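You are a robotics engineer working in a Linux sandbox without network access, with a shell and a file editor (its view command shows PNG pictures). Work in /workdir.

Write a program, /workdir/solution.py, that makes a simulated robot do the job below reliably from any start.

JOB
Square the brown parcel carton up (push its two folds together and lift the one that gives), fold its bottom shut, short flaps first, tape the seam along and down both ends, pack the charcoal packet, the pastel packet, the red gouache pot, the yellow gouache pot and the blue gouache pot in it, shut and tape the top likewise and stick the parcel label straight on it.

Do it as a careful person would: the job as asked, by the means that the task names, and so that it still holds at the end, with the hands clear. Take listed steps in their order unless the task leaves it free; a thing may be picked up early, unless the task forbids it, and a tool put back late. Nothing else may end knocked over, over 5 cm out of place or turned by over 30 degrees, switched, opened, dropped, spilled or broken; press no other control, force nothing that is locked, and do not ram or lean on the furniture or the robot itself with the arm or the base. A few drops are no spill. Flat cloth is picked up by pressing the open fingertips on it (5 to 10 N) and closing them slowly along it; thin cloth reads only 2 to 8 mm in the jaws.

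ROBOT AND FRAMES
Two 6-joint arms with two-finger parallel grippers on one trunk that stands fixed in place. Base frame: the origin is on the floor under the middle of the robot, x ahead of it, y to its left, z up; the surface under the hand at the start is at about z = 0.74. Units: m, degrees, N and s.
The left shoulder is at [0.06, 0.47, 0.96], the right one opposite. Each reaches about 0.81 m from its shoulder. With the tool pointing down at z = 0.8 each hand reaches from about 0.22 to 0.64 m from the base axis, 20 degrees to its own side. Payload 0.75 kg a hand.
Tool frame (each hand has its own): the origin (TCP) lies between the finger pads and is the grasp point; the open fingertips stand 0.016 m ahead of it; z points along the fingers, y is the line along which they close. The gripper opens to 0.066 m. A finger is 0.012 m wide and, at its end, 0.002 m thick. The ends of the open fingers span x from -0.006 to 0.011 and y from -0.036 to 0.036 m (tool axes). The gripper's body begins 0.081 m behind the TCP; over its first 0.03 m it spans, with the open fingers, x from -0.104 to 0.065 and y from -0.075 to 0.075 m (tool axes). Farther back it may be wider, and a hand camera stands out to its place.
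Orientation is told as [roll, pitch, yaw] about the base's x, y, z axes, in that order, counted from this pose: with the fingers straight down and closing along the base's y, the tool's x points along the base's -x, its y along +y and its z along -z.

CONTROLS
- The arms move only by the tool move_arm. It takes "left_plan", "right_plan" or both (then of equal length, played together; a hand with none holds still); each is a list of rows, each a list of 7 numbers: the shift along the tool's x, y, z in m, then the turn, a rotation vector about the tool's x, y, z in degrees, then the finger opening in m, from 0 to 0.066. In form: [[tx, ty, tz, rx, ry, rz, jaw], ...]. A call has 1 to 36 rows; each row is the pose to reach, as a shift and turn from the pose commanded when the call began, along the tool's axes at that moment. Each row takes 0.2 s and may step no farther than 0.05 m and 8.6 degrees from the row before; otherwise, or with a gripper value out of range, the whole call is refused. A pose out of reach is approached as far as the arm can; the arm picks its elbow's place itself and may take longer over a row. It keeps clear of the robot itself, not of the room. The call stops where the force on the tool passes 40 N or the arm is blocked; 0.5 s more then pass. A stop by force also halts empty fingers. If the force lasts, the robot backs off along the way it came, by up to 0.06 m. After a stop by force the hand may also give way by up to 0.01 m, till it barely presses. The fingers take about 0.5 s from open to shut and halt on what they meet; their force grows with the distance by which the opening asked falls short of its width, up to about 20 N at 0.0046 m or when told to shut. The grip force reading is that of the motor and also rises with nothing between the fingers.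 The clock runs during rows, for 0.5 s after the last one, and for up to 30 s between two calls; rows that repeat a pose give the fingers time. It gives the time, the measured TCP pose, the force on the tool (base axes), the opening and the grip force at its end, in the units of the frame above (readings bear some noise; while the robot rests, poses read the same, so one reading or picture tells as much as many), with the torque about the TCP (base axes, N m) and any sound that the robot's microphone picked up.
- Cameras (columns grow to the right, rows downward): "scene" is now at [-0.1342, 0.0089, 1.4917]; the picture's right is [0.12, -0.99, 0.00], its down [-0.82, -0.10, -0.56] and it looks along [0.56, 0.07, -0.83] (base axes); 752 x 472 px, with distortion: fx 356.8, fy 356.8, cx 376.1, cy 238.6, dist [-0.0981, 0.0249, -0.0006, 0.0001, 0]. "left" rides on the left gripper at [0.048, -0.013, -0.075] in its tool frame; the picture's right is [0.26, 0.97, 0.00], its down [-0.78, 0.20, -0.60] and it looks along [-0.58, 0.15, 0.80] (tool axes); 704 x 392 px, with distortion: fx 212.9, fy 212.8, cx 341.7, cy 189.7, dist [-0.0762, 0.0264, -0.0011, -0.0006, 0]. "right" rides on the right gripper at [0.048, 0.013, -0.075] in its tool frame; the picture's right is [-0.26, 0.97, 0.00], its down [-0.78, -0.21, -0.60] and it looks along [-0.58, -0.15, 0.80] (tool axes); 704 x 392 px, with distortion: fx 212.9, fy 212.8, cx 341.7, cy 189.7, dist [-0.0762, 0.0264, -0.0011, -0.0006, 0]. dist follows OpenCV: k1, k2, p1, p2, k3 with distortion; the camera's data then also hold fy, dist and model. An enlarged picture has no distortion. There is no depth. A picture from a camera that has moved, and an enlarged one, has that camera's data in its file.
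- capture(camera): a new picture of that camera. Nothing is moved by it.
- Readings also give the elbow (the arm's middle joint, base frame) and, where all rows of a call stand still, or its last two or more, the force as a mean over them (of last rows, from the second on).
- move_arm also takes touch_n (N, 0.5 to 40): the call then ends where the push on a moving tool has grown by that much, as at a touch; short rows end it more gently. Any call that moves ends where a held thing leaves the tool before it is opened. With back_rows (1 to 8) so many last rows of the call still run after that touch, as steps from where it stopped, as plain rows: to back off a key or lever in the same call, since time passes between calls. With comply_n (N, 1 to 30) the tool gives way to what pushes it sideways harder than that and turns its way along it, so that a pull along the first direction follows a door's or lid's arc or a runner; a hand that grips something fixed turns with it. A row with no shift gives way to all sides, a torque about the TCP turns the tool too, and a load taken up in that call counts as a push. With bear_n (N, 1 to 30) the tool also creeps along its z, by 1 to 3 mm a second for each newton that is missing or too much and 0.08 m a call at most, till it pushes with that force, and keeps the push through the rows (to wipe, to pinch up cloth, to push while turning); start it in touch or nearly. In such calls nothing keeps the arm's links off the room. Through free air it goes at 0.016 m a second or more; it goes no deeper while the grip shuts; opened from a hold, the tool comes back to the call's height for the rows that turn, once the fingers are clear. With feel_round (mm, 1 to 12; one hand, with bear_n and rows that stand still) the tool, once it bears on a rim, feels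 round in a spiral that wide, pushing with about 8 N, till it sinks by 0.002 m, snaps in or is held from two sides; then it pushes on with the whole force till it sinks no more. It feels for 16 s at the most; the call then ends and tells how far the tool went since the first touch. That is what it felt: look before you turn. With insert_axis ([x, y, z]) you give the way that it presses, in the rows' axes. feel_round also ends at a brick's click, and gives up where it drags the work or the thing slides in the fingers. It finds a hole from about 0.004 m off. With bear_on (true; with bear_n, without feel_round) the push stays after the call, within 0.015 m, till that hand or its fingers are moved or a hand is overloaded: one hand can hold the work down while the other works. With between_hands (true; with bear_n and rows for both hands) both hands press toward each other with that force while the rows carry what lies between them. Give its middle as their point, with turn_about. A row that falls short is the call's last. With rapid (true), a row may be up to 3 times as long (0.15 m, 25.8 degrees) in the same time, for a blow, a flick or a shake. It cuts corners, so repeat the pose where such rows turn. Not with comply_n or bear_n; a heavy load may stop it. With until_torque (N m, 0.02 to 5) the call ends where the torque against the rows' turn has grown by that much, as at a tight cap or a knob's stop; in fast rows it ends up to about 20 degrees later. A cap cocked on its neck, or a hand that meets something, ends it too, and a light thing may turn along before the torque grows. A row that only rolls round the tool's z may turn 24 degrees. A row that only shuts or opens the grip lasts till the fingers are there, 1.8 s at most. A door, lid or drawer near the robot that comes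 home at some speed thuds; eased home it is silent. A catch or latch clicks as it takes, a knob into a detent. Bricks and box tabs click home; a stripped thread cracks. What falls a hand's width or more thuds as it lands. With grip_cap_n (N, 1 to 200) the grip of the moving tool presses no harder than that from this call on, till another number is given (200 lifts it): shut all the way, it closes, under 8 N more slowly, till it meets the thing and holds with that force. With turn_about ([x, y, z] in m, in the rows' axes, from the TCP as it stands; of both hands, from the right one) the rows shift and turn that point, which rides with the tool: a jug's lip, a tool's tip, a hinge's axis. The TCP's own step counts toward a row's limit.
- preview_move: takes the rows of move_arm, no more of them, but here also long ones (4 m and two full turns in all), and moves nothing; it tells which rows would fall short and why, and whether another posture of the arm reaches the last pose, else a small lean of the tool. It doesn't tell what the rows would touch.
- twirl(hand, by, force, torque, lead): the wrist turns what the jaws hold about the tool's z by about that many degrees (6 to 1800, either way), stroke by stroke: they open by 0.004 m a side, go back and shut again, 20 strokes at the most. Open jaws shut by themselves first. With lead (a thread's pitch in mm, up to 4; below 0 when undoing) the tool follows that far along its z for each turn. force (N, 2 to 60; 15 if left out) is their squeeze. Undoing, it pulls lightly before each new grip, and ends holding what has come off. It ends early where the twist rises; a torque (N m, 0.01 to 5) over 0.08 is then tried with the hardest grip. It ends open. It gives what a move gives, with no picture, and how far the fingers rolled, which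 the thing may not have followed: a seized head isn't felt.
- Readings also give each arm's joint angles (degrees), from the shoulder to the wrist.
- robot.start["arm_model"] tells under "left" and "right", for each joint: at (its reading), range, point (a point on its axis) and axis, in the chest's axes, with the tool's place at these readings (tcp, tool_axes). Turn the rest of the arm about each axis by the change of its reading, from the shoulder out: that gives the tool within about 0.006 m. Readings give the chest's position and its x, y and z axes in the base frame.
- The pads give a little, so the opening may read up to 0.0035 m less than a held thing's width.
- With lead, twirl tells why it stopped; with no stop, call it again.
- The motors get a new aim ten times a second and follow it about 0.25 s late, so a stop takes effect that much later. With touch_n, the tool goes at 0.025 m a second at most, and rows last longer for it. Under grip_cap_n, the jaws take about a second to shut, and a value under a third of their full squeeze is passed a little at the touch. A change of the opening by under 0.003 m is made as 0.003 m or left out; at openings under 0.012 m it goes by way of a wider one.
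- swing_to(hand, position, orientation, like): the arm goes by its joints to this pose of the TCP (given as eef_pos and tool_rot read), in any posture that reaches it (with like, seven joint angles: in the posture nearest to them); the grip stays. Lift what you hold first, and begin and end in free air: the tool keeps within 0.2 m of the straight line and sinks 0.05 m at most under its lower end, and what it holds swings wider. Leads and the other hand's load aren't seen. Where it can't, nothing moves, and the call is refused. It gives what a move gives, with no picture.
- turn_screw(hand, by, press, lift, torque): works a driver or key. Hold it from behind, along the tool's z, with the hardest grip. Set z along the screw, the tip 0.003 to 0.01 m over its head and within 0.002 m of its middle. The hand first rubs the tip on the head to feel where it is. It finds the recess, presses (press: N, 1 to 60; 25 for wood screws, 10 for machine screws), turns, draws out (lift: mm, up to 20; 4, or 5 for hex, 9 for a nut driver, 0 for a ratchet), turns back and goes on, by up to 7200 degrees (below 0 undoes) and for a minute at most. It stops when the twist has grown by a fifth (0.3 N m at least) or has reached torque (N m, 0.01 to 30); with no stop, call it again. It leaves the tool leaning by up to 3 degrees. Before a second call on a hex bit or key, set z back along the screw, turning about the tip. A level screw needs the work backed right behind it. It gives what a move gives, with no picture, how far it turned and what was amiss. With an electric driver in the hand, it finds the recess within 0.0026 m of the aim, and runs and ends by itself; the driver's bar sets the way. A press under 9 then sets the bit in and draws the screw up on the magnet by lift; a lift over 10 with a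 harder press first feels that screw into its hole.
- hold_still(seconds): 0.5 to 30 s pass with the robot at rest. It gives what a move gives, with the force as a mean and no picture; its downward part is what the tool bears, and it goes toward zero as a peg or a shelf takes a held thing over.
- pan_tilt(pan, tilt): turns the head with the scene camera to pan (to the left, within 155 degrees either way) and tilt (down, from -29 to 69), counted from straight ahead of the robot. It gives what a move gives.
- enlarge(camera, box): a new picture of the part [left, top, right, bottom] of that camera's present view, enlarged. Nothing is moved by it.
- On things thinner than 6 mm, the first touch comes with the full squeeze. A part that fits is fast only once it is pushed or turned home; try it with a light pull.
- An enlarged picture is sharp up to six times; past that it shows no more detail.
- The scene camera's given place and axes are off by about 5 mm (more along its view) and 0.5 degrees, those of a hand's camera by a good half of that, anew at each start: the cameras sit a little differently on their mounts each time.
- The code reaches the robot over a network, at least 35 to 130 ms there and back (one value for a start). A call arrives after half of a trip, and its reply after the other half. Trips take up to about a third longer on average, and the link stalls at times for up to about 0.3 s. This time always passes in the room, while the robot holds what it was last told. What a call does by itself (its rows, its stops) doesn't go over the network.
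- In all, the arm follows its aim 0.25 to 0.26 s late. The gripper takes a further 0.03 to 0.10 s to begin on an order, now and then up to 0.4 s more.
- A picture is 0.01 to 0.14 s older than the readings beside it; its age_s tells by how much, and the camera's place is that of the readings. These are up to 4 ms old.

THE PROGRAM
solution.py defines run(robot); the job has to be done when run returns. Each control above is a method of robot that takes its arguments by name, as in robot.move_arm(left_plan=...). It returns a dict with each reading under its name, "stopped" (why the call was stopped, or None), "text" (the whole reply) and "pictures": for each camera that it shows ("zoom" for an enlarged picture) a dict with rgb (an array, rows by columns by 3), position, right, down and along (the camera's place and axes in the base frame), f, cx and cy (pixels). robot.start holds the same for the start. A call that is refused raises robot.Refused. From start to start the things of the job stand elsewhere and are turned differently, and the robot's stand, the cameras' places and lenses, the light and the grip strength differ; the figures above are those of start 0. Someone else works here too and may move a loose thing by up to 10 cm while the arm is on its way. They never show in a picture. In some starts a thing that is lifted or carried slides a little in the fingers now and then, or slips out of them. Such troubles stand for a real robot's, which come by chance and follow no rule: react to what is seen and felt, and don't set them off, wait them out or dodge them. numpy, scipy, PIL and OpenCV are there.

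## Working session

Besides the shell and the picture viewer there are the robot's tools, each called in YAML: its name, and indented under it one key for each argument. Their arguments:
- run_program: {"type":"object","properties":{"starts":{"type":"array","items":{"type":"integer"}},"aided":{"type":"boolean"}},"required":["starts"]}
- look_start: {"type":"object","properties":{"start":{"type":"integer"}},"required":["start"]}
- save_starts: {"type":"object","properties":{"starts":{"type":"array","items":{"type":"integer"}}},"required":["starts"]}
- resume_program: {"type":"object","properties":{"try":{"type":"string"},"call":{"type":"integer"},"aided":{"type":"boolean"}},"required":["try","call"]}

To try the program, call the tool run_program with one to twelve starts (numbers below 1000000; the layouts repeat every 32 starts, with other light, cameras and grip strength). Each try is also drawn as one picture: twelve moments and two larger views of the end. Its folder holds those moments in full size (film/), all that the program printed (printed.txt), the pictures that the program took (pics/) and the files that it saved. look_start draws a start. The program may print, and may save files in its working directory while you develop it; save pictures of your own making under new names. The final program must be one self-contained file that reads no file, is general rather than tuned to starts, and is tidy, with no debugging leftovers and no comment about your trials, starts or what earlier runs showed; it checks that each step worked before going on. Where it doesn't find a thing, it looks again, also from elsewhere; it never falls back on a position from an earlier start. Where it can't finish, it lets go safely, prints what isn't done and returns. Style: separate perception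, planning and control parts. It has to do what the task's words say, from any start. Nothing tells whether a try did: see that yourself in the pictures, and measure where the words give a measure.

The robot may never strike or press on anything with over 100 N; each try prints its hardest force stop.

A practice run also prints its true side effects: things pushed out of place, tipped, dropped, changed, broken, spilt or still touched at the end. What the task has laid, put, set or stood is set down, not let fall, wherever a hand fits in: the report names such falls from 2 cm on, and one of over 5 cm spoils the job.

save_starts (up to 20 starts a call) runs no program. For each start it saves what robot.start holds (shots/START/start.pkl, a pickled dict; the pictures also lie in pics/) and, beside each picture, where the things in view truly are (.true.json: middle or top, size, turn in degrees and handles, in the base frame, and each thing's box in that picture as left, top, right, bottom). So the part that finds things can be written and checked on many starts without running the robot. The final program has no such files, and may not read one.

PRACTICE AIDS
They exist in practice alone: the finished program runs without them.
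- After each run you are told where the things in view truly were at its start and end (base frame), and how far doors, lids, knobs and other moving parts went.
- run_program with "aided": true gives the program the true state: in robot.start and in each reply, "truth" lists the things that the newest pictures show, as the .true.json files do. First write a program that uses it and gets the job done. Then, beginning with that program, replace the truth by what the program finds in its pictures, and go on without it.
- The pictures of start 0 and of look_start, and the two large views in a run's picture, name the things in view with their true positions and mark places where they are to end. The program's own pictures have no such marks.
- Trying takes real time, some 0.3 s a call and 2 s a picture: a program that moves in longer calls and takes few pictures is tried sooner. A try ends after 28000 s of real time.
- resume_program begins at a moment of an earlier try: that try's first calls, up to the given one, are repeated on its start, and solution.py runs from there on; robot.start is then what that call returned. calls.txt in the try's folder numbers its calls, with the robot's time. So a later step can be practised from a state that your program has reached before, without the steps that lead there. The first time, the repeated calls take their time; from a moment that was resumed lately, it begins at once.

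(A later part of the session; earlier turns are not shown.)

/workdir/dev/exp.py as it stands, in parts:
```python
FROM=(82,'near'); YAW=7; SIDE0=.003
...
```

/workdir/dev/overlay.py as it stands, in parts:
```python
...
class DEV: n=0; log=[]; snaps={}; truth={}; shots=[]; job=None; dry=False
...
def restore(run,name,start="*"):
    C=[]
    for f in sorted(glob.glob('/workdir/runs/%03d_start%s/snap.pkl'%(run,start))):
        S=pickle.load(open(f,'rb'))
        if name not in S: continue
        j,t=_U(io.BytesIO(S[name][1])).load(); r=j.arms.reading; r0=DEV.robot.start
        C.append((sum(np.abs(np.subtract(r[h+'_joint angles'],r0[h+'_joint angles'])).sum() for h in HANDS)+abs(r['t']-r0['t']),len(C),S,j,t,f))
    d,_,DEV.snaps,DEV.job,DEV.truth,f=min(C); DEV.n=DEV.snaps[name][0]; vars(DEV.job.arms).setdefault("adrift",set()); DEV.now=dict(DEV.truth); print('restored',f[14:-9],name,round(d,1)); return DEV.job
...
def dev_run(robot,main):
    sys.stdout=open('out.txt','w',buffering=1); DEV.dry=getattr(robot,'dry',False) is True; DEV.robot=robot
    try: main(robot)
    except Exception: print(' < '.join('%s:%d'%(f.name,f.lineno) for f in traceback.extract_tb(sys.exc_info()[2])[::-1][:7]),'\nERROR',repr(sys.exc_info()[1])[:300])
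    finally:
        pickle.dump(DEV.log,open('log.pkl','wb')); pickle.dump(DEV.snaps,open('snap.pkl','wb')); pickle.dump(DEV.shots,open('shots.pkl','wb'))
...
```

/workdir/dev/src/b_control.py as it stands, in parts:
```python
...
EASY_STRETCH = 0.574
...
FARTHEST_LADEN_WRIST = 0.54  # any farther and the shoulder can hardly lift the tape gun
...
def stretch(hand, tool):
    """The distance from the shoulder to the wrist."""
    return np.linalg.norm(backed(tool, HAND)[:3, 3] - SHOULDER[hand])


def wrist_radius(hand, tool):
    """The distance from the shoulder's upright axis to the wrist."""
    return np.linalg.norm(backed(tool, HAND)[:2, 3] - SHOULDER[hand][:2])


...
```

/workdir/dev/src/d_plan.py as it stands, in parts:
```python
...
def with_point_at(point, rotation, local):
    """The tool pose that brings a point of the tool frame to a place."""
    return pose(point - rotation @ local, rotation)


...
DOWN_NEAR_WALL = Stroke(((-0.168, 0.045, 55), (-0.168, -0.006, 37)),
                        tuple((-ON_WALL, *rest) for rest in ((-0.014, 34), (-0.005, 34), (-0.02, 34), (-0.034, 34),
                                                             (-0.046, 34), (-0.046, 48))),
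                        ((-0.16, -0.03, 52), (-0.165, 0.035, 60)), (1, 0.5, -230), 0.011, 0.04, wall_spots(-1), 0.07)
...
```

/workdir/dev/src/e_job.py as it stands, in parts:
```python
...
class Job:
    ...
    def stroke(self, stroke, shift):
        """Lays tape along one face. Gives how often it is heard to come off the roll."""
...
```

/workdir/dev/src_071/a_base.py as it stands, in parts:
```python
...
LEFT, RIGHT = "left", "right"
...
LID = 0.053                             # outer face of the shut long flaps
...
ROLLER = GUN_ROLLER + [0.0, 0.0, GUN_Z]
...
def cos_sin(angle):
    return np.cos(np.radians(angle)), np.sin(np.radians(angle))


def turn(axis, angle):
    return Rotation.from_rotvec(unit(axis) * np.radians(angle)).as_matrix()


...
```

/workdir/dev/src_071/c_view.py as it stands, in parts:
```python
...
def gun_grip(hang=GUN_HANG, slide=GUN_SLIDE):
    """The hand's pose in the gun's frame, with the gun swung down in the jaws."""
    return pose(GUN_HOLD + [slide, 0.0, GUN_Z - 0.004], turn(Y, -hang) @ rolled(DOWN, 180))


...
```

```bash
cd /workdir; cat dev/exp_near.py; cat /tmp/kw.txt; cat dev/build.py; cat dev/chain.sh
```

```text
class Done(Exception): pass
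def gun_on(carton, along, height, rise):
    cos, sin = cos_sin(rise)
    handle = sin * Z - cos * X
    upright = turn(Z,np.interp(rise,[48,62],[YAW,0]))@np.column_stack([-handle, np.cross(Y, handle), -Y])
    def leaning(angle): return carton @ with_point_at(np.array([along, 0.0, LID + height]), turn(X, angle) @ upright, ROLLER)
    def excess(tool): return max(stretch(RIGHT, tool) - EASY_STRETCH, wrist_radius(RIGHT, tool) - FARTHEST_LADEN_WRIST)
    leans = [18, 12, 6, 0]
    return leaning(np.interp(0.0, [excess(leaning(lean) @ gun_grip()) for lean in leans], leans))
def main(robot):
    J=restore(*FROM); print('cal 31 0 [-4  0  1] [ 0.  -0.   0.1] [ 0.9 -0.2  0.4 -2.2 -0.4  5.2] [-1.5 -0.4  0.1  3.9  0.5 -3.6]')
    st=Job.stroke
    if FROM[1]!='near':
        def stop(s,stroke,shift):
            if stroke is DOWN_NEAR_WALL: raise Done
            return st(s,stroke,shift)
        Job.stroke=stop
        try: J.seal(FOLDING_PLACE,BOTTOM_TAPING_PLACE)
        except Done: snap('near')
    st(J,replace(DOWN_NEAR_WALL,**KW),SIDE0*Y)
    C=J.carton.frame; J.move_gun(off_carton(C,J.held_gun_frame())+[beyond_carton(C)]); J.review_tape(J.eyes.look(place(C,LID*Z),.17),STROKES[3:]); J.look_at_held_gun(True)
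def run(robot): dev_run(robot,main)
KW=dict(veer=0.0,coming=((-0.168, 0.045, 55), (-0.168, -0.006, 29)),pressing=(1,0.6,-100),deepest=.03,
 rolling=tuple((-135e-3, *rest) for rest in ((-0.014, 26), (-0.005, 26), (-0.02, 26), (-0.034, 26),(-0.046, 26), (-0.046, 46))))
"""build.py [dev] -> /workdir/solution.py ; without 'dev' the development lines are left out"""
import sys,glob,re
src=''.join(open(f).read() for f in sorted(glob.glob('/workdir/dev/src/*.py')))
if len(sys.argv)>1:
    src+='\n\n'+open('/workdir/dev/overlay.py').read()+'\n'+open('/workdir/dev/exp.py').read()
else:
    dev=re.compile(r'^\s*((show|angles|pic|inhand|keep|snap)\(|print\((?!f?")|if waypoint\[1\] < 0.02: rep =)')
    src=''.join(l for l in src.splitlines(True) if not dev.match(l))
open('/workdir/solution.py','w').write(src.rstrip()+'\n')
#!/bin/bash
# chain.sh FROM TO : builds the dev program that runs steps FROM..TO
cd /workdir; (echo "FROM=${1:-None}; TO=${2:-None}"; cat dev/exp_chain.py) > dev/exp.py; python3 dev/build.py dev
```

```bash
cd /workdir; cat dev/src/e_job.py
```

```text
# ======================================================================================
# The job
# ======================================================================================

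WORK_AREA = {FLAT_CARTON: ([0.37, 0.03], 0.17), GUN: ([0.38, -0.27], 0.16), LABEL: ([0.42, -0.42], 0.15),
             **{good: ([0.41, 0.41], 0.2) for good in GOODS}}
ATTEMPTS, TRIES = 8, 5  # of a whole step, and of a part of it


class Job:
    """Each step begins with a look, so that it can be tried again after any trouble."""

    def __init__(self, robot):
        self.arms = Arms(robot)
        self.eyes = Eyes(self.arms)
        self.gun = self.gun_home = self.gun_rest = self.hang = self.grip = self.carton = None
        self.untaped, self.passes = {}, Counter()
        self.failures = 0

    def steps(self):
        return [("calibrating", self.calibrate),
                ("drawing the tape gun aside", self.draw_gun_aside),
                ("squaring the carton", self.square),
                ("standing it bottom up", partial(self.stand_up, standing(FOLDING_PLACE, BOTTOM_UP_Z))),
                ("shutting and taping the bottom", partial(self.seal, FOLDING_PLACE, BOTTOM_TAPING_PLACE)),
                ("tipping the carton over", self.tip_over),
                ("standing it upright", partial(self.stand_up, standing(PACKING_PLACE, UPRIGHT_Z))),
                ("spreading its flaps", partial(self.spread_long_flaps, PACKING_PLACE)),
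                *[(f"packing the {good.name}", partial(self.pack, good)) for good in GOODS],
                ("shutting and taping the top", partial(self.seal, PACKING_PLACE, TOP_TAPING_PLACE)),
                ("putting the tape gun back", self.return_gun),
                ("sticking the label on", self.stick_label),
                ("pressing the label down", self.press_label)]

    def attempt(self, step):
        for self.failures in range(ATTEMPTS):
            try:
                if self.failures:
                    self.withdraw()
                return step()
            except Trouble as trouble:
                print('  !! TROUBLE', DEV.n, trouble)
                last = trouble
                if isinstance(trouble, Slipped):
                    self.hold_gun(None)
        with suppress(Trouble):
            self.withdraw()
        raise last

    def withdraw(self):
        """Puts the gun down, lets go of the carton and takes the hands out of the way."""
        arms = self.arms
        if self.grip is not None:
            self.put_gun_down()
        arms.busy.clear()
        working = [hand for hand in HANDS if not arms.parked(hand)]
        if working:
            arms.grip({hand: min(arms.width(hand) + 0.015, JAW_OPEN) for hand in working})
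        for hand in working:
            arms.move({hand: away(hand, arms.wanted(hand))})
        self.park()

    def reach(self, paths):
        """Brings hands to the start of their paths."""
        for hand, path in paths.items():
            self.arms.travel(hand, path)

    def park(self, hands=HANDS):
        for hand in hands:
            self.arms.park(hand)

    def hover(self, thing, frame, paths_for):
        """Brings the hands near a thing, and again if it has been moved meanwhile. Gives its frame."""
        for _ in range(TRIES):
            self.reach(paths_for(frame))
            before, frame = frame, self.eyes.find(thing, frame[:2, 3])
            if close(before, frame, 0.015, 10) and not self.arms.parked(*paths_for(frame)):
                return frame
            print('  !! MOVED', thing.name, fr(before), fr(frame), tru(thing.name))
        raise Trouble(f"the {thing.name} does not stay put")

    def look_at_carton(self, *other_states):
        self.park()
        self.carton = self.eyes.find_carton(self.carton, *other_states)
        return self.carton.frame

    def go_to_carton(self, jaws, paths):
        """Brings the hands to the start of their paths, and makes sure that the carton is still there."""
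        self.arms.grip(jaws)
        self.reach(paths)
        seen = self.eyes.carton(self.carton)
        if seen is not None and not close(seen.frame, self.carton.frame, 0.02, 10):
            raise Trouble("the carton has been moved")

    # Getting ready --------------------------------------------------------------------

    def calibrate(self):
        arms, eyes = self.arms, self.eyes
        arms.grip({hand: JAW_OPEN for hand in HANDS})
        for hand in HANDS:
            arms.synchronise(hand)
            arms.glide(hand, [PARK_JOINTS])
        eyes.turn_head(0)
        eyes.learn_table_hue()
        for hand in HANDS:
            seen = 0
            for joints in SURVEY_POSTURES:
                arms.glide(hand, [joints, joints])
                seen += eyes.sight_fingertips(hand)
            arms.glide(hand, [PARK_JOINTS])
            if seen < len(SURVEY_POSTURES):
                raise Trouble(f"the {hand} fingertips are not to be seen")
        if eyes.update_calibration() > 0.002:
            raise Trouble("the camera and the arms do not agree")

    def feel_table(self, hand, tool):
        """Touches the table from just above it, and corrects the calibration by what is felt."""
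        arms = self.arms
        corners = tip_corners(JAW_OPEN)
        arms.follow({hand: raised(tool, TABLE_Z + 0.002 - place(tool, corners)[:, 2].min())}, step=0.01)
        if arms.feel_down(hand) and place(arms.measured(hand), corners)[:, 2].min() < TABLE_Z + 0.0055:
            self.eyes.calibration.touches += [(hand, arms.told(hand), corners, TABLE_Z)] * 3
            self.eyes.update_calibration()
        arms.move({hand: raised(tool, 0.015)}, step=0.01)

    def draw_gun_aside(self):
        self.gun = self.eyes.find(GUN, *WORK_AREA[GUN])
        self.gun_rest = gun_aside(self.eyes.find(LABEL, *WORK_AREA[LABEL]))
        self.draw_gun(self.gun_rest)

    def return_gun(self):
        self.bring_carton(LABELLING_PLACE, 0.02, 8)
        self.gun = self.eyes.find(GUN, self.gun[:2, 3])
        self.draw_gun(self.gun_home)

    def draw_gun(self, goal):
        """Slides the lying gun over the table."""
        self.grasp_gun(drawing_hold, FULL_GRIP, [drawing_hold(goal)])
        self.arms.follow({RIGHT: drawing_hold(goal)}, step=0.012)
        self.let_go_of_gun()
        self.gun = self.eyes.find(GUN, goal[:2, 3])
        if not close(self.gun, goal, 0.02, 12):
            raise Trouble("the gun has not come along")

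    def settle_gun(self):
        """Sees to it that the gun lies at its resting place, between the carton and the label feeder."""
        self.gun = self.eyes.find(GUN, self.gun_rest[:2, 3])
        print('   gun at', fr(self.gun), 'rest', fr(self.gun_rest), tru('red tape gun'))
        if not close(self.gun, self.gun_rest, 0.014, 6):
            self.draw_gun(self.gun_rest)

    def grasp_gun(self, hold, force, later):
        """Takes the lying gun by its handle, in a posture that also suits later poses."""
        arms = self.arms
        arms.grip({RIGHT: JAW_OPEN})
        self.gun = self.hover(GUN, self.gun, lambda gun: {RIGHT: [raised(hold(gun), 0.1), hold(gun), *later]})
        self.gun_home = self.gun if self.gun_home is None else self.gun_home
        arms.follow({RIGHT: [raised(hold(self.gun), 0.05), hold(self.gun)]}, step=0.015)
        arms.grip({RIGHT: 0.0}, force)
        if abs(arms.width(RIGHT) - HANDLE_WIDTH) > 0.005:
            raise Trouble("the gun's handle is not in the jaws")

    def let_go_of_gun(self):
        self.hold_gun(None)
        self.arms.grip({RIGHT: JAW_OPEN})
        self.arms.follow({RIGHT: raised(self.arms.wanted(RIGHT), np.clip(0.95 - self.arms.wanted(RIGHT)[2, 3], 0.02, 0.12))})
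        self.arms.park(RIGHT)

    # Squaring -------------------------------------------------------------------------

    def square(self):
        if self.carton is None or self.carton.angle < 15:
            self.carton = Tube.of(self.lay_carton_ready(), 2)
        self.open_carton(self.carton.flat, max(self.carton.angle - 8, 2), FOLD_HEIGHTS[self.failures % len(FOLD_HEIGHTS)])
        self.look_at_carton(*[Tube.of(self.carton.flat, angle) for angle in (2, 30)])
        if self.carton.angle < 55:
            raise Trouble("the carton does not stay open")

    def lay_carton_ready(self):
        """Slides the flat carton to where the fingers can get at both folds. Gives its frame."""
        arms, eyes = self.arms, self.eyes
        arms.grip({hand: JAW_OPEN for hand in HANDS})
        flat = eyes.find(FLAT_CARTON, *WORK_AREA[FLAT_CARTON])
        eyes.learn_backdrop(FLAT_CARTON.at(flat))
        goal = squaring_place(eyes.room(FLAT_CARTON.at(flat)))
        for attempt in range(TRIES):
            if close(flat, goal, 0.008 + 0.004 * attempt, 3 + attempt):
                return flat
            flat = self.hover(FLAT_CARTON, flat, lambda frame: both(on_flat_carton, [frame, frame, goal], [0.08, 0, 0]))
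            arms.follow(both(on_flat_carton, [flat] * 2, [0.02, -0.004]), step=0.012)
            arms.follow(both(on_flat_carton, [goal], [-0.004]), step=0.012, angle=2)
            arms.follow(both(on_flat_carton, [goal], [0.08]))
            flat = eyes.find(FLAT_CARTON, goal[:2, 3], 0.15)
            print('flat', fr(flat), 'goal', fr(goal))
        raise Trouble("the flat carton cannot be slid into the clear")

    def open_carton(self, flat, start, height):
        """Pushes the folds together and lifts the right one, to well beyond square for the creases to set."""
        arms, flat_still = self.arms, start < 5
        heights = {LEFT: 0.0, RIGHT: height}

        def folds(angles, squeezes=(None,)):
            return both(lambda hand, angle, squeeze: at_fold(hand, flat, angle, squeeze, heights[hand]),
                        angles, itertools.cycle(squeezes))

        def squeezed():
            return (arms.lag(RIGHT) - arms.lag(LEFT)) @ flat[:3, 0]

        beside = {hand: path[0] for hand, path in folds([start], [-0.012]).items()}
        later = folds(np.linspace(start, OVERBEND, 6))
        self.go_to_carton({hand: JAW_OPEN for hand in HANDS}, {hand: [raised(beside[hand], 0.08)] + later[hand] for hand in HANDS})
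        arms.follow({hand: raised(beside[hand], 0.02) for hand in HANDS})
        for hand in HANDS if flat_still else [LEFT]:
            self.feel_table(hand, beside[hand])
        for gap in np.linspace(0.012, 0.003, 6):
            arms.follow(folds([start], [-gap]), step=0.005, hold=1)
            for hand in HANDS:
                excess = arms.measured(hand)[2, 3] - beside[hand][2, 3]
                heights[hand] -= np.clip(excess, -0.001, 0.002) * (abs(excess) > 0.0007)
            print('   z', [float(round((arms.measured(hand)[2, 3] - beside[hand][2, 3]) * 1e3, 1)) for hand in HANDS], end='')
        arms.follow(folds([start]), step=0.005, hold=1)
        show(arms, 'pre'); angles('wall')
        angle = start
        for rising in np.array_split(np.arange(start + 2, 91, 2), 5):
            if squeezed() > (0.05 if angle < 50 else 0.03) or angle < 40 and flat_still and squeezed() < 0.012:
                break
            arms.follow(folds(rising), step=0.012)
            show(arms, 'th%d' % rising[-1]); angles('wall')
            angle = rising[-1]
        else:
            arms.follow(folds(np.arange(90, OVERBEND + 1, 5)), step=0.012)
            show(arms, 'over'); angles('wall')
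            arms.wait(30)
            back = np.arange(OVERBEND - 5, 84, -5)
            arms.follow(folds(back, np.interp(back, [90, 110], [0.002, 0.007])), step=0.015)
            start = angle = 85
        if angle > start:
            arms.follow(folds(np.linspace(angle, start, 8), [0.004]), step=0.015)
        arms.follow({hand: off_fold(hand, arms.wanted(hand), flat) for hand in HANDS}, step=0.012)
        self.carton = Tube.of(flat, 75)
        angles('wall')

    # Moving the carton ----------------------------------------------------------------

    def stand_up(self, goal):
        """Takes the lying carton by its near short flaps, squares it and stands it up."""
        if isinstance(self.carton, Tube):
            self.look_at_carton()
            lying = self.carton
            try:
                self.carry_by_flaps(standing_up(replace(lying, angle=90).frame, goal), lying.angle)
            finally:
                self.withdraw()
                self.look_at_carton(Carton(goal), lying)
        if isinstance(self.carton, Tube):
            raise Trouble("the carton is still lying")

    def carry_by_flaps(self, frames, angle=90.0):
        """Pinches both short flaps, takes the carton through the frames and leaves it there."""
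        arms, carton, count = self.arms, self.carton.frame, len(frames)
        approach = both(round_short_flap, [raised(carton, 0.06), carton, carton], [angle] * 3, [0] * 3, [0.065, 0.05, 0])
        carrying = both(round_short_flap, frames, [90] * count, [0, 0] + [10] * (count - 2))
        self.go_to_carton({hand: 0.055 for hand in HANDS}, {hand: approach[hand] + carrying[hand] for hand in HANDS})
        arms.follow(approach, step=0.02)
        arms.grip({hand: 0.0 for hand in HANDS}, GENTLE_GRIP)
        show(arms, 'pinch'); angles('wall')
        if not all(0.001 < arms.width(hand) < 0.007 for hand in HANDS):
            raise Trouble("a flap is not in the jaws")
        arms.follow(carrying, step=0.016, angle=3.5, despite_slip=True)
        show(arms, 'down'); angles('wall')
        arms.grip({hand: PUSHING_JAW for hand in HANDS})
        arms.follow(both(round_short_flap, frames[-1:], [90], [10], [0.055]))
        self.park()

    def carry_by_walls(self, hold, frames):
        """Squeezes the carton between the hands, takes it through the frames and leaves it there."""
        arms, frame = self.arms, self.carton.frame

        def holding(frames, gap):
            return both(hold.at, frames, [gap] * len(frames))

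        approach = {hand: hold.way_to(hand, frame) for hand in HANDS}
        self.go_to_carton({hand: hold.jaw for hand in HANDS},
                          {hand: approach[hand] + holding(frames, 0.0)[hand] for hand in HANDS})
        arms.follow(approach)
        gap = -hold.squeeze
        arms.follow(holding([frame], gap), step=0.008, hold=1)
        for first in range(0, len(frames), 4):
            give = (arms.lag(RIGHT) - arms.lag(LEFT)) @ frame[:3, 0] / 2
            print(DEV.n, 'carry %d gap %d give %d' % (first, gap * 1e3, give * 1e3), holdrep(arms))
            if first and give < 0.3 * hold.squeeze:
                break
            gap = np.clip(gap + give - hold.squeeze, -hold.squeeze - 0.012, -hold.squeeze + 0.004)
            arms.follow(holding(frames[first:first + 4], gap), step=0.015, angle=3.5)
            frame = frames[first:first + 4][-1]
        arms.follow(holding([frame], 0.015), step=0.012)
        arms.follow({hand: hold.way_to(hand, frame)[::-1] for hand in HANDS})
        self.park()

    def bring_carton(self, spot, distance, angle):
        """Sees to it that the standing carton is near enough to a place."""
< truncated lines 304-411 >
        arms.follow({RIGHT: raised(arms.wanted(RIGHT), 0.075)})
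        arms.park(RIGHT)
        show(arms, 'astride'); angles('flap')
        if arms.lag(LEFT)[2] > 0.028:
            raise Trouble("the long flaps do not shut")

    def steady_lid(self):
        """Puts the left hand beside a seam that stays shut by itself."""
        path = [beside_seam(self.carton.frame, depth) for depth in (-0.08, -0.02, 0.016)]
        self.go_to_carton({LEFT: HOLDING_JAW}, {LEFT: path})
        self.arms.follow({LEFT: path}, step=0.015)
        self.arms.busy.add(LEFT)

    # Packing --------------------------------------------------------------------------

    def pack(self, good):
        """Takes one of the goods from the board, and sets it down in its slot."""
        self.bring_carton(PACKING_PLACE, 0.03, 14)
        arms, eyes, carton, grip = self.arms, self.eyes, self.carton.frame, goods_grip(good, self.failures > 0)
        others = [eyes.spot(other, *WORK_AREA[other]) for other in GOODS[GOODS.index(good) + 1:]]
        shape = eyes.shape_of(good, *WORK_AREA[good]) if self.failures else good
        found = eyes.find(shape, *WORK_AREA[good])
        if within(carton, found):
            return
        way_in = [frame @ grip for frame in into_slot(good, carton)]

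        def way_down(frame):
            return way_to_goods(shape, frame, grip, carton, [other for other in others if other is not None], way_in)

        arms.grip({LEFT: JAW_OPEN})
        found = self.hover(shape, found, lambda frame: {LEFT: way_down(frame) + way_down(frame)[:1] + way_in})
        high, above, hold = way_down(found)
        arms.follow({LEFT: [high, above]}, hold=1)
        arms.take_up_lag(LEFT)
        seen = eyes.spot(shape, found[:2, 3], 0.11)
        print('   above', None if seen is None else mm(seen[:2, 3] - found[:2, 3]))
        if seen is not None and moved(seen, found, 0.014, 15):
            raise Trouble(f"the {good.name} has been moved")
        arms.follow({LEFT: hold}, step=0.012)
        if arms.lag(LEFT)[2] > 0.007:
            raise Trouble(f"a finger has come down on the {good.name}")
        print(good.name, 'found', fr(found), 'true', tru(good.name))
        arms.grip({LEFT: 0.0}, GENTLE_GRIP)
        show(arms, 'grip', [LEFT])
        if not 0.034 < arms.width(LEFT) < 0.056:
            raise Trouble(f"the {good.name} is not in the jaws")
        try:
            arms.follow({LEFT: [high, *way_in[:3]]}, step=0.02, hold=1)
        except Slipped:
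            raise
        except Trouble:
            arms.follow({LEFT: [way_in[0], high, hold]})
            raise
        arms.take_up_lag(LEFT)
        arms.follow({LEFT: raised(way_in[3], 0.003 + 0.012 * (self.failures > 0))}, step=0.008)
        arms.feel_down(LEFT, 0.008 + 0.012 * (self.failures > 0))
        show(arms, 'set', [LEFT]); inhand(self, good, grip)
        arms.grip({LEFT: arms.width(LEFT) + 0.009})
        arms.follow({LEFT: [raised(way_in[3], 0.03), way_in[1], way_in[0]]}, step=0.015)
        inhand(self, good, grip)

    # Taping ---------------------------------------------------------------------------

    def take_gun(self):
        """Lifts the gun in a light grip, so that it swings down onto its rest, and then grips it hard."""
        arms, carton = self.arms, self.carton.frame
        strokes = [gun_on(carton, *waypoint) for stroke in STROKES for waypoint in stroke.coming]
        for _ in range(TRIES):
            way = way_to_seam(self.gun, carton)
            self.grasp_gun(gun_hold, SWINGING_GRIP, lifting(self.gun) + [frame @ gun_grip() for frame in way + strokes])
            self.hold_gun((GUN_HANG, GUN_SLIDE))
            try:
                arms.follow({RIGHT: lifting(self.gun)}, step=0.015, hold=3)
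                arms.grip({RIGHT: 0.0}, FULL_GRIP)
                show(arms, 'lifted', [RIGHT], True)
                self.move_gun(way_to_seam(self.gun, carton))
                self.look_at_held_gun(sideways=True)
                if abs(self.hang[0] - GUN_HANG) < 7:
                    return
                print('  !! HANG', DEV.n, self.hang)
                self.put_gun_down()
            except Slipped:
                print('  !! SLIPPED', DEV.n)
                self.let_go_of_gun()
            self.settle_gun()
        raise Trouble("the gun keeps sliding in the jaws")

    def hold_gun(self, hang):
        """Notes how the gun hangs in the right hand, or with None that it does not."""
        self.hang, self.grip = hang, None if hang is None else gun_grip(*hang)
        self.arms.load[RIGHT] = NO_LOAD if hang is None else (GUN_MASS, place(invert(self.grip), GUN_WEIGHT_AT))
        (self.arms.busy.discard if hang is None else self.arms.busy.add)(RIGHT)

    def look_at_held_gun(self, sideways):
        """How far the gun has slid along its handle shows only where the camera sees it from the side."""
        seen = self.eyes.held_gun(self.hang, (5, 0.008 * sideways))
        self.hold_gun(self.hang if seen is None else seen)

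    def move_gun(self, frames, **options):
        self.arms.follow({RIGHT: [frame @ self.grip for frame in frames]}, **options)

    def roll(self, waypoints, shift, **options):
        seam = self.carton.frame @ pose(shift)
        self.move_gun([gun_on(seam, *waypoint) for waypoint in waypoints], **options)

    def held_gun_frame(self):
        return self.arms.wanted(RIGHT) @ invert(self.grip)

    def roller_lag(self):
        roller = place(invert(self.grip), ROLLER)
        return place(self.arms.measured(RIGHT), roller) - place(self.arms.wanted(RIGHT), roller)

    def stroke(self, stroke, shift):
        """Lays tape along one face. Gives how often it is heard to come off the roll."""
        arms, pressing, rolling = self.arms, np.array(stroke.pressing, float), np.array(stroke.rolling)
        normal = unit(self.carton.frame[:3, :3] @ (pressing[0] * -X if pressing[0] else Z))
        self.roll(stroke.coming, shift, step=0.015)
        arms.anchor(RIGHT)
        self.look_at_held_gun(sideways=False)
        depth, heard = -0.016, arms.sounds.count("rip")
        self.roll([stroke.coming[-1], rolling[0] + depth * pressing], shift, step=0.01, hold=1)
        arms.take_up_lag(RIGHT)
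        while depth < stroke.deepest and self.roller_lag() @ normal < stroke.firm:
            depth += np.clip(0.6 * (stroke.firm - self.roller_lag() @ normal), 0.004, 0.006)
            self.roll([rolling[0] + depth * pressing], shift + stroke.veering(depth), step=0.005, hold=1)
        leaving = stroke.leaving
        for waypoint in rolling:
            self.roll([waypoint + depth * pressing], shift + stroke.veering(depth), step=0.007, angle=3)
            if waypoint[1] < 0.02: rep = gunrep(self, waypoint + depth * pressing)
            if np.linalg.norm(np.cross(self.roller_lag(), normal)) > SNAGGED_LAG:
                print('  !! SNAG', DEV.n, mm(self.roller_lag()))
                leaving = stroke.coming[::-1]
                break
            depth = min(depth + np.clip(stroke.firm - self.roller_lag() @ normal, 0.0, 0.002), stroke.deepest + 0.004)
        print(rep, 'depth', mm(depth), 'rips', arms.sounds.count('rip') - heard, 'shift', mm(shift))
        self.roll(leaving, shift, step=0.012)
        return arms.sounds.count("rip") - heard

    def tape(self, astride):
        """Tapes the seam that the left hand holds shut, and goes again over what is seen to have stayed bare."""
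        arms, eyes = self.arms, self.eyes
        for _ in range(3):
            self.carton = eyes.carton(self.carton, behind=gun_bulk(self.held_gun_frame())) or self.carton
            carton = self.carton.frame
            for stroke in [stroke for stroke in STROKES if stroke in self.untaped]:
                if stroke in STROKES[2:] and astride:
                    if ALONG_FAR_HALF in self.untaped:
                        break
                    arms.follow({LEFT: [astride_seam(carton, -0.02), beside_seam(carton, -0.02), beside_seam(carton, 0.016)]},
                                step=0.015)
                    astride = False
                sidestep = stroke.sidesteps[self.passes[stroke] % len(stroke.sidesteps)]
                self.passes[stroke] += 1
                if self.stroke(stroke, self.untaped[stroke] + sidestep * Y) > 1:
                    del self.untaped[stroke]
            self.move_gun(off_carton(carton, self.held_gun_frame()) + [beyond_carton(carton)])
            self.review_tape(eyes.look(place(carton, LID * Z), 0.17), STROKES[1:])
            if not self.untaped:
                return
            self.look_at_held_gun(sideways=True)

    def review_tape(self, view, strokes):
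        """Notes which of the strokes a picture shows to be done, and shifts the others toward their bare spots.

        Tells whether it shows that of all of them.
        """
        telling = True
        for stroke in strokes:
            shown = [taped(view, self.carton.frame, spot, stroke.contrast) for spot in stroke.spots]
            print('   tape', STROKES.index(stroke), ''.join({None: '?', True: '#', False: '.'}[s] for s in shown))
            bare = [spot for spot, covered in zip(stroke.spots, shown) if covered is False]
            if bare:
                self.untaped[stroke] = np.clip(np.mean(bare, axis=0) - np.mean(stroke.spots, axis=0), -0.008, 0.008)
            elif None in shown:
                telling = False
            else:
                self.untaped.pop(stroke, None)
        return telling

    def inspect_tape(self):
        """Looks over the whole length of the tape, with the hands off the carton."""
        arms, carton = self.arms, self.look_at_carton(*self.carton.sprung())
        self.review_tape(self.eyes.look(place(carton, LID * Z), 0.17), STROKES[1:])
        way = behind_far_wall(carton)
        arms.grip({RIGHT: JAW_OPEN})
        arms.travel(RIGHT, way)
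        for tool in way[1:]:
            arms.follow({RIGHT: tool})
            if self.review_tape(self.eyes.look_from(RIGHT), [UP_FAR_WALL]):
                break
        arms.follow({RIGHT: way[0]})
        self.park()
        if self.untaped:
            raise Trouble("the tape has not taken all along")

    def put_gun_down(self):
        """Stands the gun on its roller and lowers the handle, in a light grip that lets it swing back."""
        arms, carton = self.arms, self.carton.frame
        way = way_to_seam(self.gun_rest, carton)[::-1]
        leaving = off_carton(carton, arms.wanted(RIGHT) @ invert(gun_grip())) + way[:1]
        arms.follow({RIGHT: [frame @ gun_grip() for frame in leaving]})
        self.look_at_held_gun(sideways=True)
        arms.follow({RIGHT: [frame @ gun_grip() for frame in way]})
        touching_down, *lowering = laying_down(self.gun_rest, *self.hang)
        arms.follow({RIGHT: [raised(touching_down, 0.09), raised(touching_down, 0.01)]})
        arms.follow({RIGHT: raised(touching_down, -0.004)}, step=0.005)
        arms.grip({RIGHT: 0.0}, SWINGING_GRIP)
        arms.load[RIGHT] = NO_LOAD
        arms.follow({RIGHT: lowering}, step=0.012)
        show(arms, 'flat', [RIGHT]); print(tru('red tape gun'))
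        self.let_go_of_gun()

    # Labelling ------------------------------------------------------------------------

    def peel_label(self, later):
        """Pinches the end of the label that stands out from its feeder, and peels it off."""
        arms = self.arms
        arms.grip({RIGHT: 0.03})
        label = self.hover(LABEL, self.eyes.find(LABEL, *WORK_AREA[LABEL]),
                           lambda frame: {RIGHT: to_label(frame) + peeling(frame) + later})
        arms.follow({RIGHT: to_label(label)[:3]}, step=0.015, hold=1)
        arms.take_up_lag(RIGHT)
        arms.follow({RIGHT: to_label(label)[2:]}, step=0.008, hold=1)
        arms.grip({RIGHT: 0.0}, FULL_GRIP)
        arms.busy.add(RIGHT)
        arms.follow({RIGHT: peeling(label)}, step=0.008)
        pic(self, 'peeled')

    def stick_label(self):
        spot = label_place(self.look_at_carton())
        if not (self.failures and self.eyes.stuck_label(spot) is not None):
            self.peel_label([frame @ label_grip() for frame in [raised(laying(spot)[0], 0.06)] + laying(spot)])
            self.carton = self.eyes.carton(self.carton) or self.carton
            self.lay_label(label_place(self.carton.frame))

    def lay_label(self, spot):
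        """Lays the label on from its free end, which the left hand then holds while the right one lets go."""
        arms, eyes, grip, frames = self.arms, self.eyes, label_grip(), laying(spot)
        arms.follow({RIGHT: raised(frames[0], 0.06) @ grip})
        for height in (0.035, 0.018):
            arms.follow({RIGHT: raised(frames[0], height) @ grip}, step=0.008, hold=1)
            arms.take_up_lag(RIGHT)
            pic(self, 'hover')
            seen = eyes.held_label()
            if seen is None and eyes.spot(LABEL, *WORK_AREA[LABEL]) is not None:
                raise Trouble("the label has stayed on its feeder")
            grip = grip if seen is None else seen
        arms.follow({RIGHT: [frame @ grip for frame in [raised(frames[0], 0.012)] + frames]}, step=0.005)
        pic(self, 'laid')
        pressing = [on_label(spot, 0.015, depth, PUSHING_JAW) for depth in (-0.08, -0.01, 0.006)]
        arms.grip({LEFT: PUSHING_JAW})
        arms.travel(LEFT, pressing)
        arms.follow({LEFT: pressing}, step=0.012)
        arms.busy.discard(RIGHT)
        arms.grip({RIGHT: 0.012})
        arms.follow({RIGHT: off_label(arms.wanted(RIGHT), spot)}, step=0.006)
        pic(self, 'off')
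        arms.follow({LEFT: pressing[0]})

    def press_label(self):
        """Presses the label down spot by spot, and checks that it lies straight."""
        arms, label = self.arms, self.find_stuck_label()
        for jaw in (0.022, 0.056):
            dabs = dabbing(label, jaw)
            arms.grip({LEFT: jaw})
            arms.travel(LEFT, [raised(dabs[0][0], 0.05), *dabs[0], *dabs[-1]])
            for over, on in dabs:
                arms.follow({LEFT: [raised(arms.wanted(LEFT), 0.015), over, on]}, step=0.012, hold=1)
            show(arms, 'dab', [LEFT])
            arms.follow({LEFT: raised(arms.wanted(LEFT), 0.06)})
        if not close(self.find_stuck_label(), label_place(self.carton.frame), 0.03, 6):
            raise Trouble("the label is not straight")
        print(lab(), truebox())

    def find_stuck_label(self):
        label = self.eyes.stuck_label(label_place(self.look_at_carton()))
        if label is None:
            raise Trouble("the label is not on the carton")
        return label


def run(robot):
    job = Job(robot)
    steps = job.steps()
    for index, (name, step) in enumerate(steps):
        try:
            job.attempt(step)
        except Trouble as trouble:
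            print(f"Stopped because {trouble}. Not done: {', '.join(name for name, _ in steps[index:])}.")
            return
    print("The parcel is packed, taped and labelled.")
```

```bash
cd /workdir; cat dev/rep.py; cat dev/nearstat.py; cat dev/nearstat2.py; grep -n "GUN_\|ROLLER\|def gun_grip" dev/src/a_base.py | head -40
```

```text
"""rep.py run start from to: wanted / hand-measured / true roller per call (carton frame, height over lid)"""
from ds import *
import re
r,s,a,b=map(int,sys.argv[1:5]); C=None
d='/workdir/runs/%03d_start%d/'%(r,s); rows=pickle.load(open(d+'log.pkl','rb'))
o=[l for f in [d+'out.txt']+sorted(glob.glob('/workdir/runs/*_start%d/out.txt'%s))[::-1] for l in open(f) if l.startswith('cal')]
off=np.array([float(x) for x in re.findall(r'\[([^\]]*)\]',o[0])[3].split()])
for i,(n,name,kw,rp,w) in enumerate(rows[:-1]):
    T={t['name'].replace('brown parcel ',''):t for t in rp.get('truth',[])}
    if 'carton inside' in T: t=T['carton inside']; C=level(*t['top'][:2],.876 if t['top'][2]>.88 else .793,wrap(t['yaw']+45,180)-45)
    if a<=n<=b and name=='move_arm' and 'red tape gun' in T:
        M=corrected(RIGHT,pose(rp['right_eef_pos'],Rotation.from_euler('xyz',rp['right_tool_rot'],degrees=True).as_matrix()@DOWN),np.delete(rp['right_joint angles'],2),off)
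        t=T['red tape gun']; like=M@invert(gun_grip()); c=np.array(t['centre']); R=Rotation.align_vectors([np.array(t['handles'][0])-c,like[:3,1]],[[-.094,-.0165,0],Y],weights=[np.inf,1])[0].as_matrix()
        L=invert(C)@pose(c-GUN_Z*R[:,2],R); W=invert(C)@rows[i+1][4][RIGHT]@invert(gun_grip()); H=invert(C)@like
        ri=lambda L:round(np.degrees(np.arctan2(-L[2,0],L[0,0])))
        print(n,*mm(place(W,ROLLER)-LID*Z),ri(W),'|',*mm(place(H,ROLLER)-LID*Z),ri(H),'|',*mm(place(L,ROLLER)-LID*Z),ri(L),'b',*mm(C[:2,3]),round(yaw_of(C)),rp.get('heard') or '')
"""near-wall press-in: (lag, true across) per call in contact up to the first rip, first stroke of each face"""
from ds import *
import re
for run in map(int,sys.argv[1:]):
  for d in folders(run):
    txt=open(d+'/out.txt').read(); rows=pickle.load(open(d+'/log.pkl','rb')); o=[l for l in txt.split('\n') if l.startswith('cal')]
    if not o: continue
    off=np.array([float(x) for x in re.findall(r'\[([^\]]*)\]',o[0])[3].split()]); gf=max(r[3].get('right_grip_force',0) for r in rows)
    ends=[int(m[1]) for m in re.finditer(r'^(\d+) -\d+ -[1-9]\d \d+ >.*shift \[0 0 0\]',txt,re.M)]
    C=None; rec={}
    for i,(n,name,kw,rp,w) in enumerate(rows[:-1]):
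        T={t['name'].replace('brown parcel ',''):t for t in rp.get('truth',[])}
        if 'carton inside' in T: t=T['carton inside']; C=level(*t['top'][:2],.876 if t['top'][2]>.88 else .793,wrap(t['yaw']+45,180)-45)
        e=next((e for e in ends if e-22<=n<=e),None)
        if e and name=='move_arm' and 'red tape gun' in T and C is not None:
            M=corrected(RIGHT,pose(rp['right_eef_pos'],Rotation.from_euler('xyz',rp['right_tool_rot'],degrees=True).as_matrix()@DOWN),np.delete(rp['right_joint angles'],2),off)
            t=T['red tape gun']; like=M@invert(gun_grip()); c=np.array(t['centre']); R=Rotation.align_vectors([np.array(t['handles'][0])-c,like[:3,1]],[[-.094,-.0165,0],Y],weights=[np.inf,1])[0].as_matrix()
            L=invert(C)@pose(c-GUN_Z*R[:,2],R); W=invert(C)@rows[i+1][4][RIGHT]@invert(gun_grip()); H=invert(C)@like
            p=mm(place(L,ROLLER)-LID*Z); lag=mm(place(W,ROLLER)-place(H,ROLLER))[0]
            if p[2]<0 and p[0]>-141 and lag>1: rec.setdefault((e,'B' if C[2,3]>.85 else 'T'),[]).append('%d/%d%s'%(lag,p[1],'*' if 'rip' in (rp.get('heard') or '') else ''))
    for (e,k),v in list(rec.items())[:2]: print(d[-11:].replace('_start','/').strip('/'),k,int(gf),' '.join(v[:11]))
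"""near-wall press-in: (lag, true across) per call in contact up to the first rip, first stroke of each face"""
from ds import *
import re
for run in map(int,sys.argv[1:]):
  for d in folders(run):
    txt=open(d+'/out.txt').read(); rows=pickle.load(open(d+'/log.pkl','rb')); o=[l for l in txt.split('\n') if l.startswith('cal')]
    if not o: continue
    off=np.array([float(x) for x in re.findall(r'\[([^\]]*)\]',o[0])[3].split()]); gf=max(r[3].get('right_grip_force',0) for r in rows)
    ends=[int(m[1]) for m in re.finditer(r'^(\d+) -\d+ -[1-9]\d \d+ >.*shift \[0 0 0\]',txt,re.M)]
    C=None; rec={}
    for i,(n,name,kw,rp,w) in enumerate(rows[:-1]):
        T={t['name'].replace('brown parcel ',''):t for t in rp.get('truth',[])}
        if 'carton inside' in T: t=T['carton inside']; C=level(*t['top'][:2],.876 if t['top'][2]>.88 else .793,wrap(t['yaw']+45,180)-45)
        e=next((e for e in ends if e-22<=n<=e),None)
        if e and name=='move_arm' and 'red tape gun' in T and C is not None:
            M=corrected(RIGHT,pose(rp['right_eef_pos'],Rotation.from_euler('xyz',rp['right_tool_rot'],degrees=True).as_matrix()@DOWN),np.delete(rp['right_joint angles'],2),off)
            t=T['red tape gun']; like=M@invert(gun_grip()); c=np.array(t['centre']); R=Rotation.align_vectors([np.array(t['handles'][0])-c,like[:3,1]],[[-.094,-.0165,0],Y],weights=[np.inf,1])[0].as_matrix()
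            L=invert(C)@pose(c-GUN_Z*R[:,2],R); W=invert(C)@rows[i+1][4][RIGHT]@invert(gun_grip()); H=invert(C)@like
            p=mm(place(L,ROLLER)-LID*Z); lag=mm(place(W,ROLLER)-place(H,ROLLER))[0]
            if p[2]<0 and p[0]>-141 and lag>1: rec.setdefault((e,'B' if C[2,3]>.85 else 'T'),[]).append((lag,p[1],np.degrees(np.arctan2(-L[2,0],L[0,0])),'rip' in (rp.get('heard') or ''),np.degrees(np.arctan2(-H[2,0],H[0,0]))))
    for (e,k),v in list(rec.items())[:2]:
        v=np.array(v,float); r=v[v[:,3]>0]; f=v[np.argmax(v[:,0]>=7)]
        print(d[-11:].replace('_start','/').strip('/'),k,int(gf),'at lag7: true %d hand %d'%(f[2],f[4]),'rips at',r[:,2].round().astype(int),end=' | ' if k=='B' else '\n')
38:GUN_Z = 0.029
39:GUN_ROLLER = np.array([0.1415, -0.0505, 0.0])
40:ROLLER = GUN_ROLLER + [0.0, 0.0, GUN_Z]
41:GUN_ROLL = np.array([0.036, 0.0085, 0.0])
42:GUN_HOLD = np.array([-0.050, -0.0155, -0.006])
43:GUN_MASS, GUN_WEIGHT_AT = 0.58, np.array([0.02, 0.0, GUN_Z])
44:GUN_HANG, GUN_SLIDE = 50, -0.005  # how it swings down and slides in a light grip, till its handle rests on the hand
45:ROLLER_RADIUS, ROLL_RADIUS, HANDLE_WIDTH = 0.012, 0.054, 0.022
```

```bash
cd /workdir; T=4 dev/out.sh; cd dev; python3 rep.py 83 21 217 240; sed -n '/def held_gun/,/^    def /p' src/c_view.py; sed -n '/^def gun_grip/,/^def /p' src/a_base.py
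```

```text
#### runs/083_start21
   gun 42.0 0 0.82 0.71 roller err [ 4 -4  5]
236 -101 -26 42 > -142 -42 -53 59 e -4 -1 b 357 -70 -36 depth 34 rips 0 shift [0 3 0]
0.02 0.01 0.00    tape 3 ...
   gun 44.0 -14 0.93 0.78 roller err [ -6 -13   8]
217 -160 23 -6 28 | -163 23 -3 30 | -162 -8 -10 33 b 355 -69 -37 
219 -144 33 -24 28 | -148 32 -27 29 | -145 0 -34 32 b 355 -69 -37 
220 -139 33 -22 27 | -140 35 -18 28 | -138 2 -25 31 b 355 -69 -37 
221 -133 33 -19 27 | -135 33 -15 28 | -134 -1 -23 32 b 355 -69 -37 
222 -128 33 -15 27 | -130 33 -13 27 | -134 -2 -26 33 b 355 -69 -37 
223 -123 34 -12 26 | -128 33 -11 27 | -133 -16 -25 33 b 355 -70 -37 
224 -119 34 -10 26 | -127 33 -9 27 | -132 -18 -26 34 b 355 -70 -37 
225 -115 34 -7 25 | -123 33 -7 27 | -132 -30 -27 34 b 355 -70 -37 
226 -111 34 -5 25 | -121 33 -5 26 | -131 -31 -27 35 b 355 -70 -37 
227 -107 34 -3 24 | -118 34 -2 26 | -132 -29 -29 36 b 355 -70 -37 
228 -104 34 0 24 | -114 32 0 26 | -132 -33 -31 38 b 356 -70 -37 
229 -100 34 2 24 | -111 33 3 25 | -132 -35 -32 38 b 356 -70 -37 
230 -96 34 5 23 | -109 34 4 25 | -133 -38 -34 40 b 356 -70 -37 
231 -95 35 5 23 | -108 36 4 25 | -134 -35 -34 40 b 356 -70 -36 
232 -95 35 14 23 | -106 37 11 25 | -135 -36 -28 40 b 356 -70 -36 
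233 -96 35 -1 23 | -106 34 0 25 | -135 -38 -40 41 b 357 -70 -36 
234 -96 35 -15 23 | -105 34 -15 25 | -136 -39 -56 41 b 357 -70 -36 
235 -96 35 -27 23 | -105 35 -25 25 | -135 -39 -66 40 b 357 -70 -36 
236 -96 35 -28 43 | -101 34 -28 44 | -142 -42 -53 59 b 357 -70 -36 snap
237 -159 35 32 60 | -156 34 36 60 | -170 -16 26 66 b 357 -70 -36 
238 159 -77 29 105 | 162 -81 27 104 | 152 -109 23 108 b 357 -70 -36 
    def held_gun(self, before, doubt):
        """The hang and slide of the gun in the right hand, sought within a doubt of the earlier ones; None if not seen."""
        tool = self.arms.measured(RIGHT)
        view = self.look(place(tool @ invert(gun_grip()), GUN_ROLL + 0.02 * X), 0.17)
        evidence = view.only_seen(np.maximum(red(view), orange(view)))

        def solids(guess):
            return [place(tool @ invert(gun_grip(*guess)), corners) for corners in GUN_COLOURED]

        found = refine(lambda guess: taken_in(view, evidence, solids(guess)), before, doubt)
        shown, for_it, _ = agreement(view, evidence, solids(found))
        print('   gun', found[0].round(), mm(found[1]), round(shown, 2), round(for_it, 2), 'roller err', rollererr(tool @ invert(gun_grip(*found))))
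        plausible = abs(found[0] - GUN_HANG) < 35 and abs(found[1]) < 0.03
        return found if plausible and shown > 0.5 and for_it > 0.4 else None

    def sheet(self, corners_at):
```

```bash
cd /workdir; sed -n 300,412p dev/src/e_job.py
```

```text
        self.park()

    def bring_carton(self, spot, distance, angle):
        """Sees to it that the standing carton is near enough to a place."""
        goal = standing(spot, self.carton.frame[2, 3])
        for attempt in range(TRIES):
            if close(self.look_at_carton(), goal, distance + 0.004 * attempt, angle + attempt):
                return
            frames = sliding(self.carton.frame, goal)
            if max(self.carton.short) < 45:
                self.carry_by_flaps([raised(frame, 0.003) for frame in frames] + [goal])
            else:
                self.carry_by_walls(sliding_hold(frames), frames)
            self.carton = replace(self.carton, frame=goal)
        raise Trouble("the carton cannot be brought into place")

    def tip_over(self):
        if isinstance(self.carton, Carton):
            self.bring_carton(TIPPING_PLACE, 0.02, 8)
            frames = tipping(self.carton.frame)
            self.carry_by_walls(TIPPING_HOLD, frames)
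            self.look_at_carton(Tube(*frames[-1][:2, 3], yaw_of(frames[-1]), 90, shut=True))
        if isinstance(self.carton, Carton):
            raise Trouble("the carton is still standing")

    # Folding --------------------------------------------------------------------------

    def seal(self, folding_place, taping_place):
        """Folds the upper flaps shut and tapes them."""
        if max(self.carton.long) > 30:
            self.look_at_carton(*self.carton.sprung())
        if max(self.carton.long) < 30:
            self.fold_short_flaps(folding_place)
            self.untaped, self.passes = {stroke: np.zeros(3) for stroke in STROKES}, Counter()
        if self.untaped:
            self.park()
            self.settle_gun()
            self.bring_carton(clear_of_gun(taping_place, self.gun), 0.012, 5)
            loose = min(self.carton.long) < 80 or not self.passes
            if loose:
                self.fold_long_flaps()
            else:
                self.steady_lid()
            self.take_gun()
            self.tape(astride=loose)
            self.withdraw()
        self.inspect_tape()

    def fold_short_flaps(self, spot):
        """Bends the short flaps in well beyond level, for them to stay about level."""
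        self.bring_carton(spot, 0.03, 12)
        arms, carton = self.arms, self.carton.frame
        catches = {hand: 0 for hand in HANDS}

        def pushing(first, last):
            angles = np.linspace(first, last, abs(last - first) // 10 + 1)
            return {hand: [on_short_flap(hand, carton @ pose(FLAP_SIDESTEPS[catches[hand]] * Y), angle) for angle in angles]
                    for hand in HANDS}

        self.go_to_carton({hand: PUSHING_JAW for hand in HANDS},
                          {hand: [raised(path[0], 0.06)] + path for hand, path in pushing(-20, SHORT_OVERBEND).items()})
        arms.follow(pushing(-20, 50), step=0.015)
        self.carton = replace(self.carton, short=(90, 90))
        while True:
            arms.follow(pushing(50, 140), step=0.015)
            show(arms, 'short1')
            caught = [hand for hand in HANDS if arms.lag(hand)[2] > 0.02]
            if not caught:
                arms.follow(pushing(140, SHORT_OVERBEND), step=0.015)
                show(arms, 'short')
                arms.wait(10 + 10 * min(self.failures, 2))
                arms.follow(pushing(SHORT_OVERBEND, 140))
            arms.follow(pushing(140, 50))
            if not caught or any(catches[hand] + 1 == len(FLAP_SIDESTEPS) for hand in caught):
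                break
            catches.update({hand: catches[hand] + 1 for hand in caught})
        arms.follow({hand: raised(arms.wanted(hand), 0.06) for hand in HANDS})
        if caught:
            raise Trouble("a short flap does not fold in")

    def spread_long_flaps(self, spot):
        """Bends the long flaps outward, to make room for the hands between them."""
        self.bring_carton(spot, 0.03, 12)
        if max(self.carton.long) < -12:
            return
        arms, carton = self.arms, self.carton.frame
        outward = np.linspace(-22, 72, 12)
        paths = both(spreading, [raised(carton, 0.05)] + [carton] * 12, np.r_[outward[0], outward])
        self.go_to_carton({hand: 0.0 for hand in HANDS}, paths)
        arms.follow(paths, step=0.015)
        show(arms, 'spread')
        arms.follow(both(spreading, [carton] * 3 + [raised(carton, 0.05)], [50, 30, 10, 0]))
        self.carton = replace(self.carton, long=(-SPREAD, -SPREAD))
        self.look_at_carton()
        angles('flap')
        if max(self.carton.long) > -8:
            raise Trouble("a long flap still stands in the way")

    def fold_long_flaps(self):
        """Folds the long flaps shut, and leaves the left hand holding both down."""
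        arms, paths = self.arms, folding_long_flaps(self.carton)
        self.go_to_carton({LEFT: HOLDING_JAW, RIGHT: PUSHING_JAW}, paths)
        self.carton = replace(self.carton, long=(60, 60))
        arms.follow(paths, step=0.015, tries=1, hold=6)
        show(arms, 'long'); angles('flap')
        seen = self.eyes.carton(replace(self.carton, long=(90, 90)))
        if seen is None or not close(seen.frame, self.carton.frame, 0.03, 12):
            raise Trouble("the carton has slid away under the hands")
        self.carton, carton = seen, seen.frame
        arms.follow({LEFT: [raised(arms.wanted(LEFT), 0.006), astride_seam(carton, 0.008), astride_seam(carton, 0.016)]},
                    step=0.012)
        arms.busy.add(LEFT)
        arms.follow({RIGHT: raised(arms.wanted(RIGHT), 0.075)})
```

```bash
cd /workdir; cat > dev/exp_near2.py <<'EOF'
def gun_on(carton, along, height, rise):
    cos, sin = cos_sin(rise)
    handle = sin * Z - cos * X
    upright = turn(Z,np.interp(rise,[48,62],[V['yaw'],0]))@np.column_stack([-handle, np.cross(Y, handle), -Y])
    def leaning(angle): return carton @ with_point_at(np.array([along, 0.0, LID + height]), turn(X, angle+np.interp(rise,[48,62],[V['lean'],0])) @ upright, ROLLER)
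    def excess(tool): return max(stretch(RIGHT, tool) - EASY_STRETCH, wrist_radius(RIGHT, tool) - FARTHEST_LADEN_WRIST)
    leans = [18, 12, 6, 0]
    return leaning(np.interp(0.0, [excess(leaning(lean) @ gun_grip()) for lean in leans], leans))
V=dict(yaw=0,lean=0)
def main(robot):
    J=restore(*FROM); print('cal 31 0 [-4  0  1] [ 0.  -0.   0.1] [ 0.9 -0.2  0.4 -2.2 -0.4  5.2] [-1.5 -0.4  0.1  3.9  0.5 -3.6]')
    for yaw,lean,r,side in VARIANTS:
        V.update(yaw=yaw,lean=lean); print('VARIANT',DEV.n,yaw,lean,r)
        s=replace(DOWN_NEAR_WALL,coming=((-0.168, 0.03, 47), (-0.168, -0.006, r+3)),pressing=(1,0.6,-100),deepest=.022,
           rolling=tuple((-135e-3, h, r) for h in (-0.014,-0.005,-0.03)),leaving=((-0.165,-0.02,r+5),(-0.168, 0.03, 47)))
        J.stroke(s,side*Y)
def run(robot): dev_run(robot,main)
EOF
(echo "FROM=(82,'near'); VARIANTS=[(-9,0,26,.003),(0,0,26,.003),(0,12,26,.003),(0,0,14,.003)]"; cat dev/exp_near2.py) > dev/exp.py; python3 dev/build.py dev
```

```text
(no output)
```

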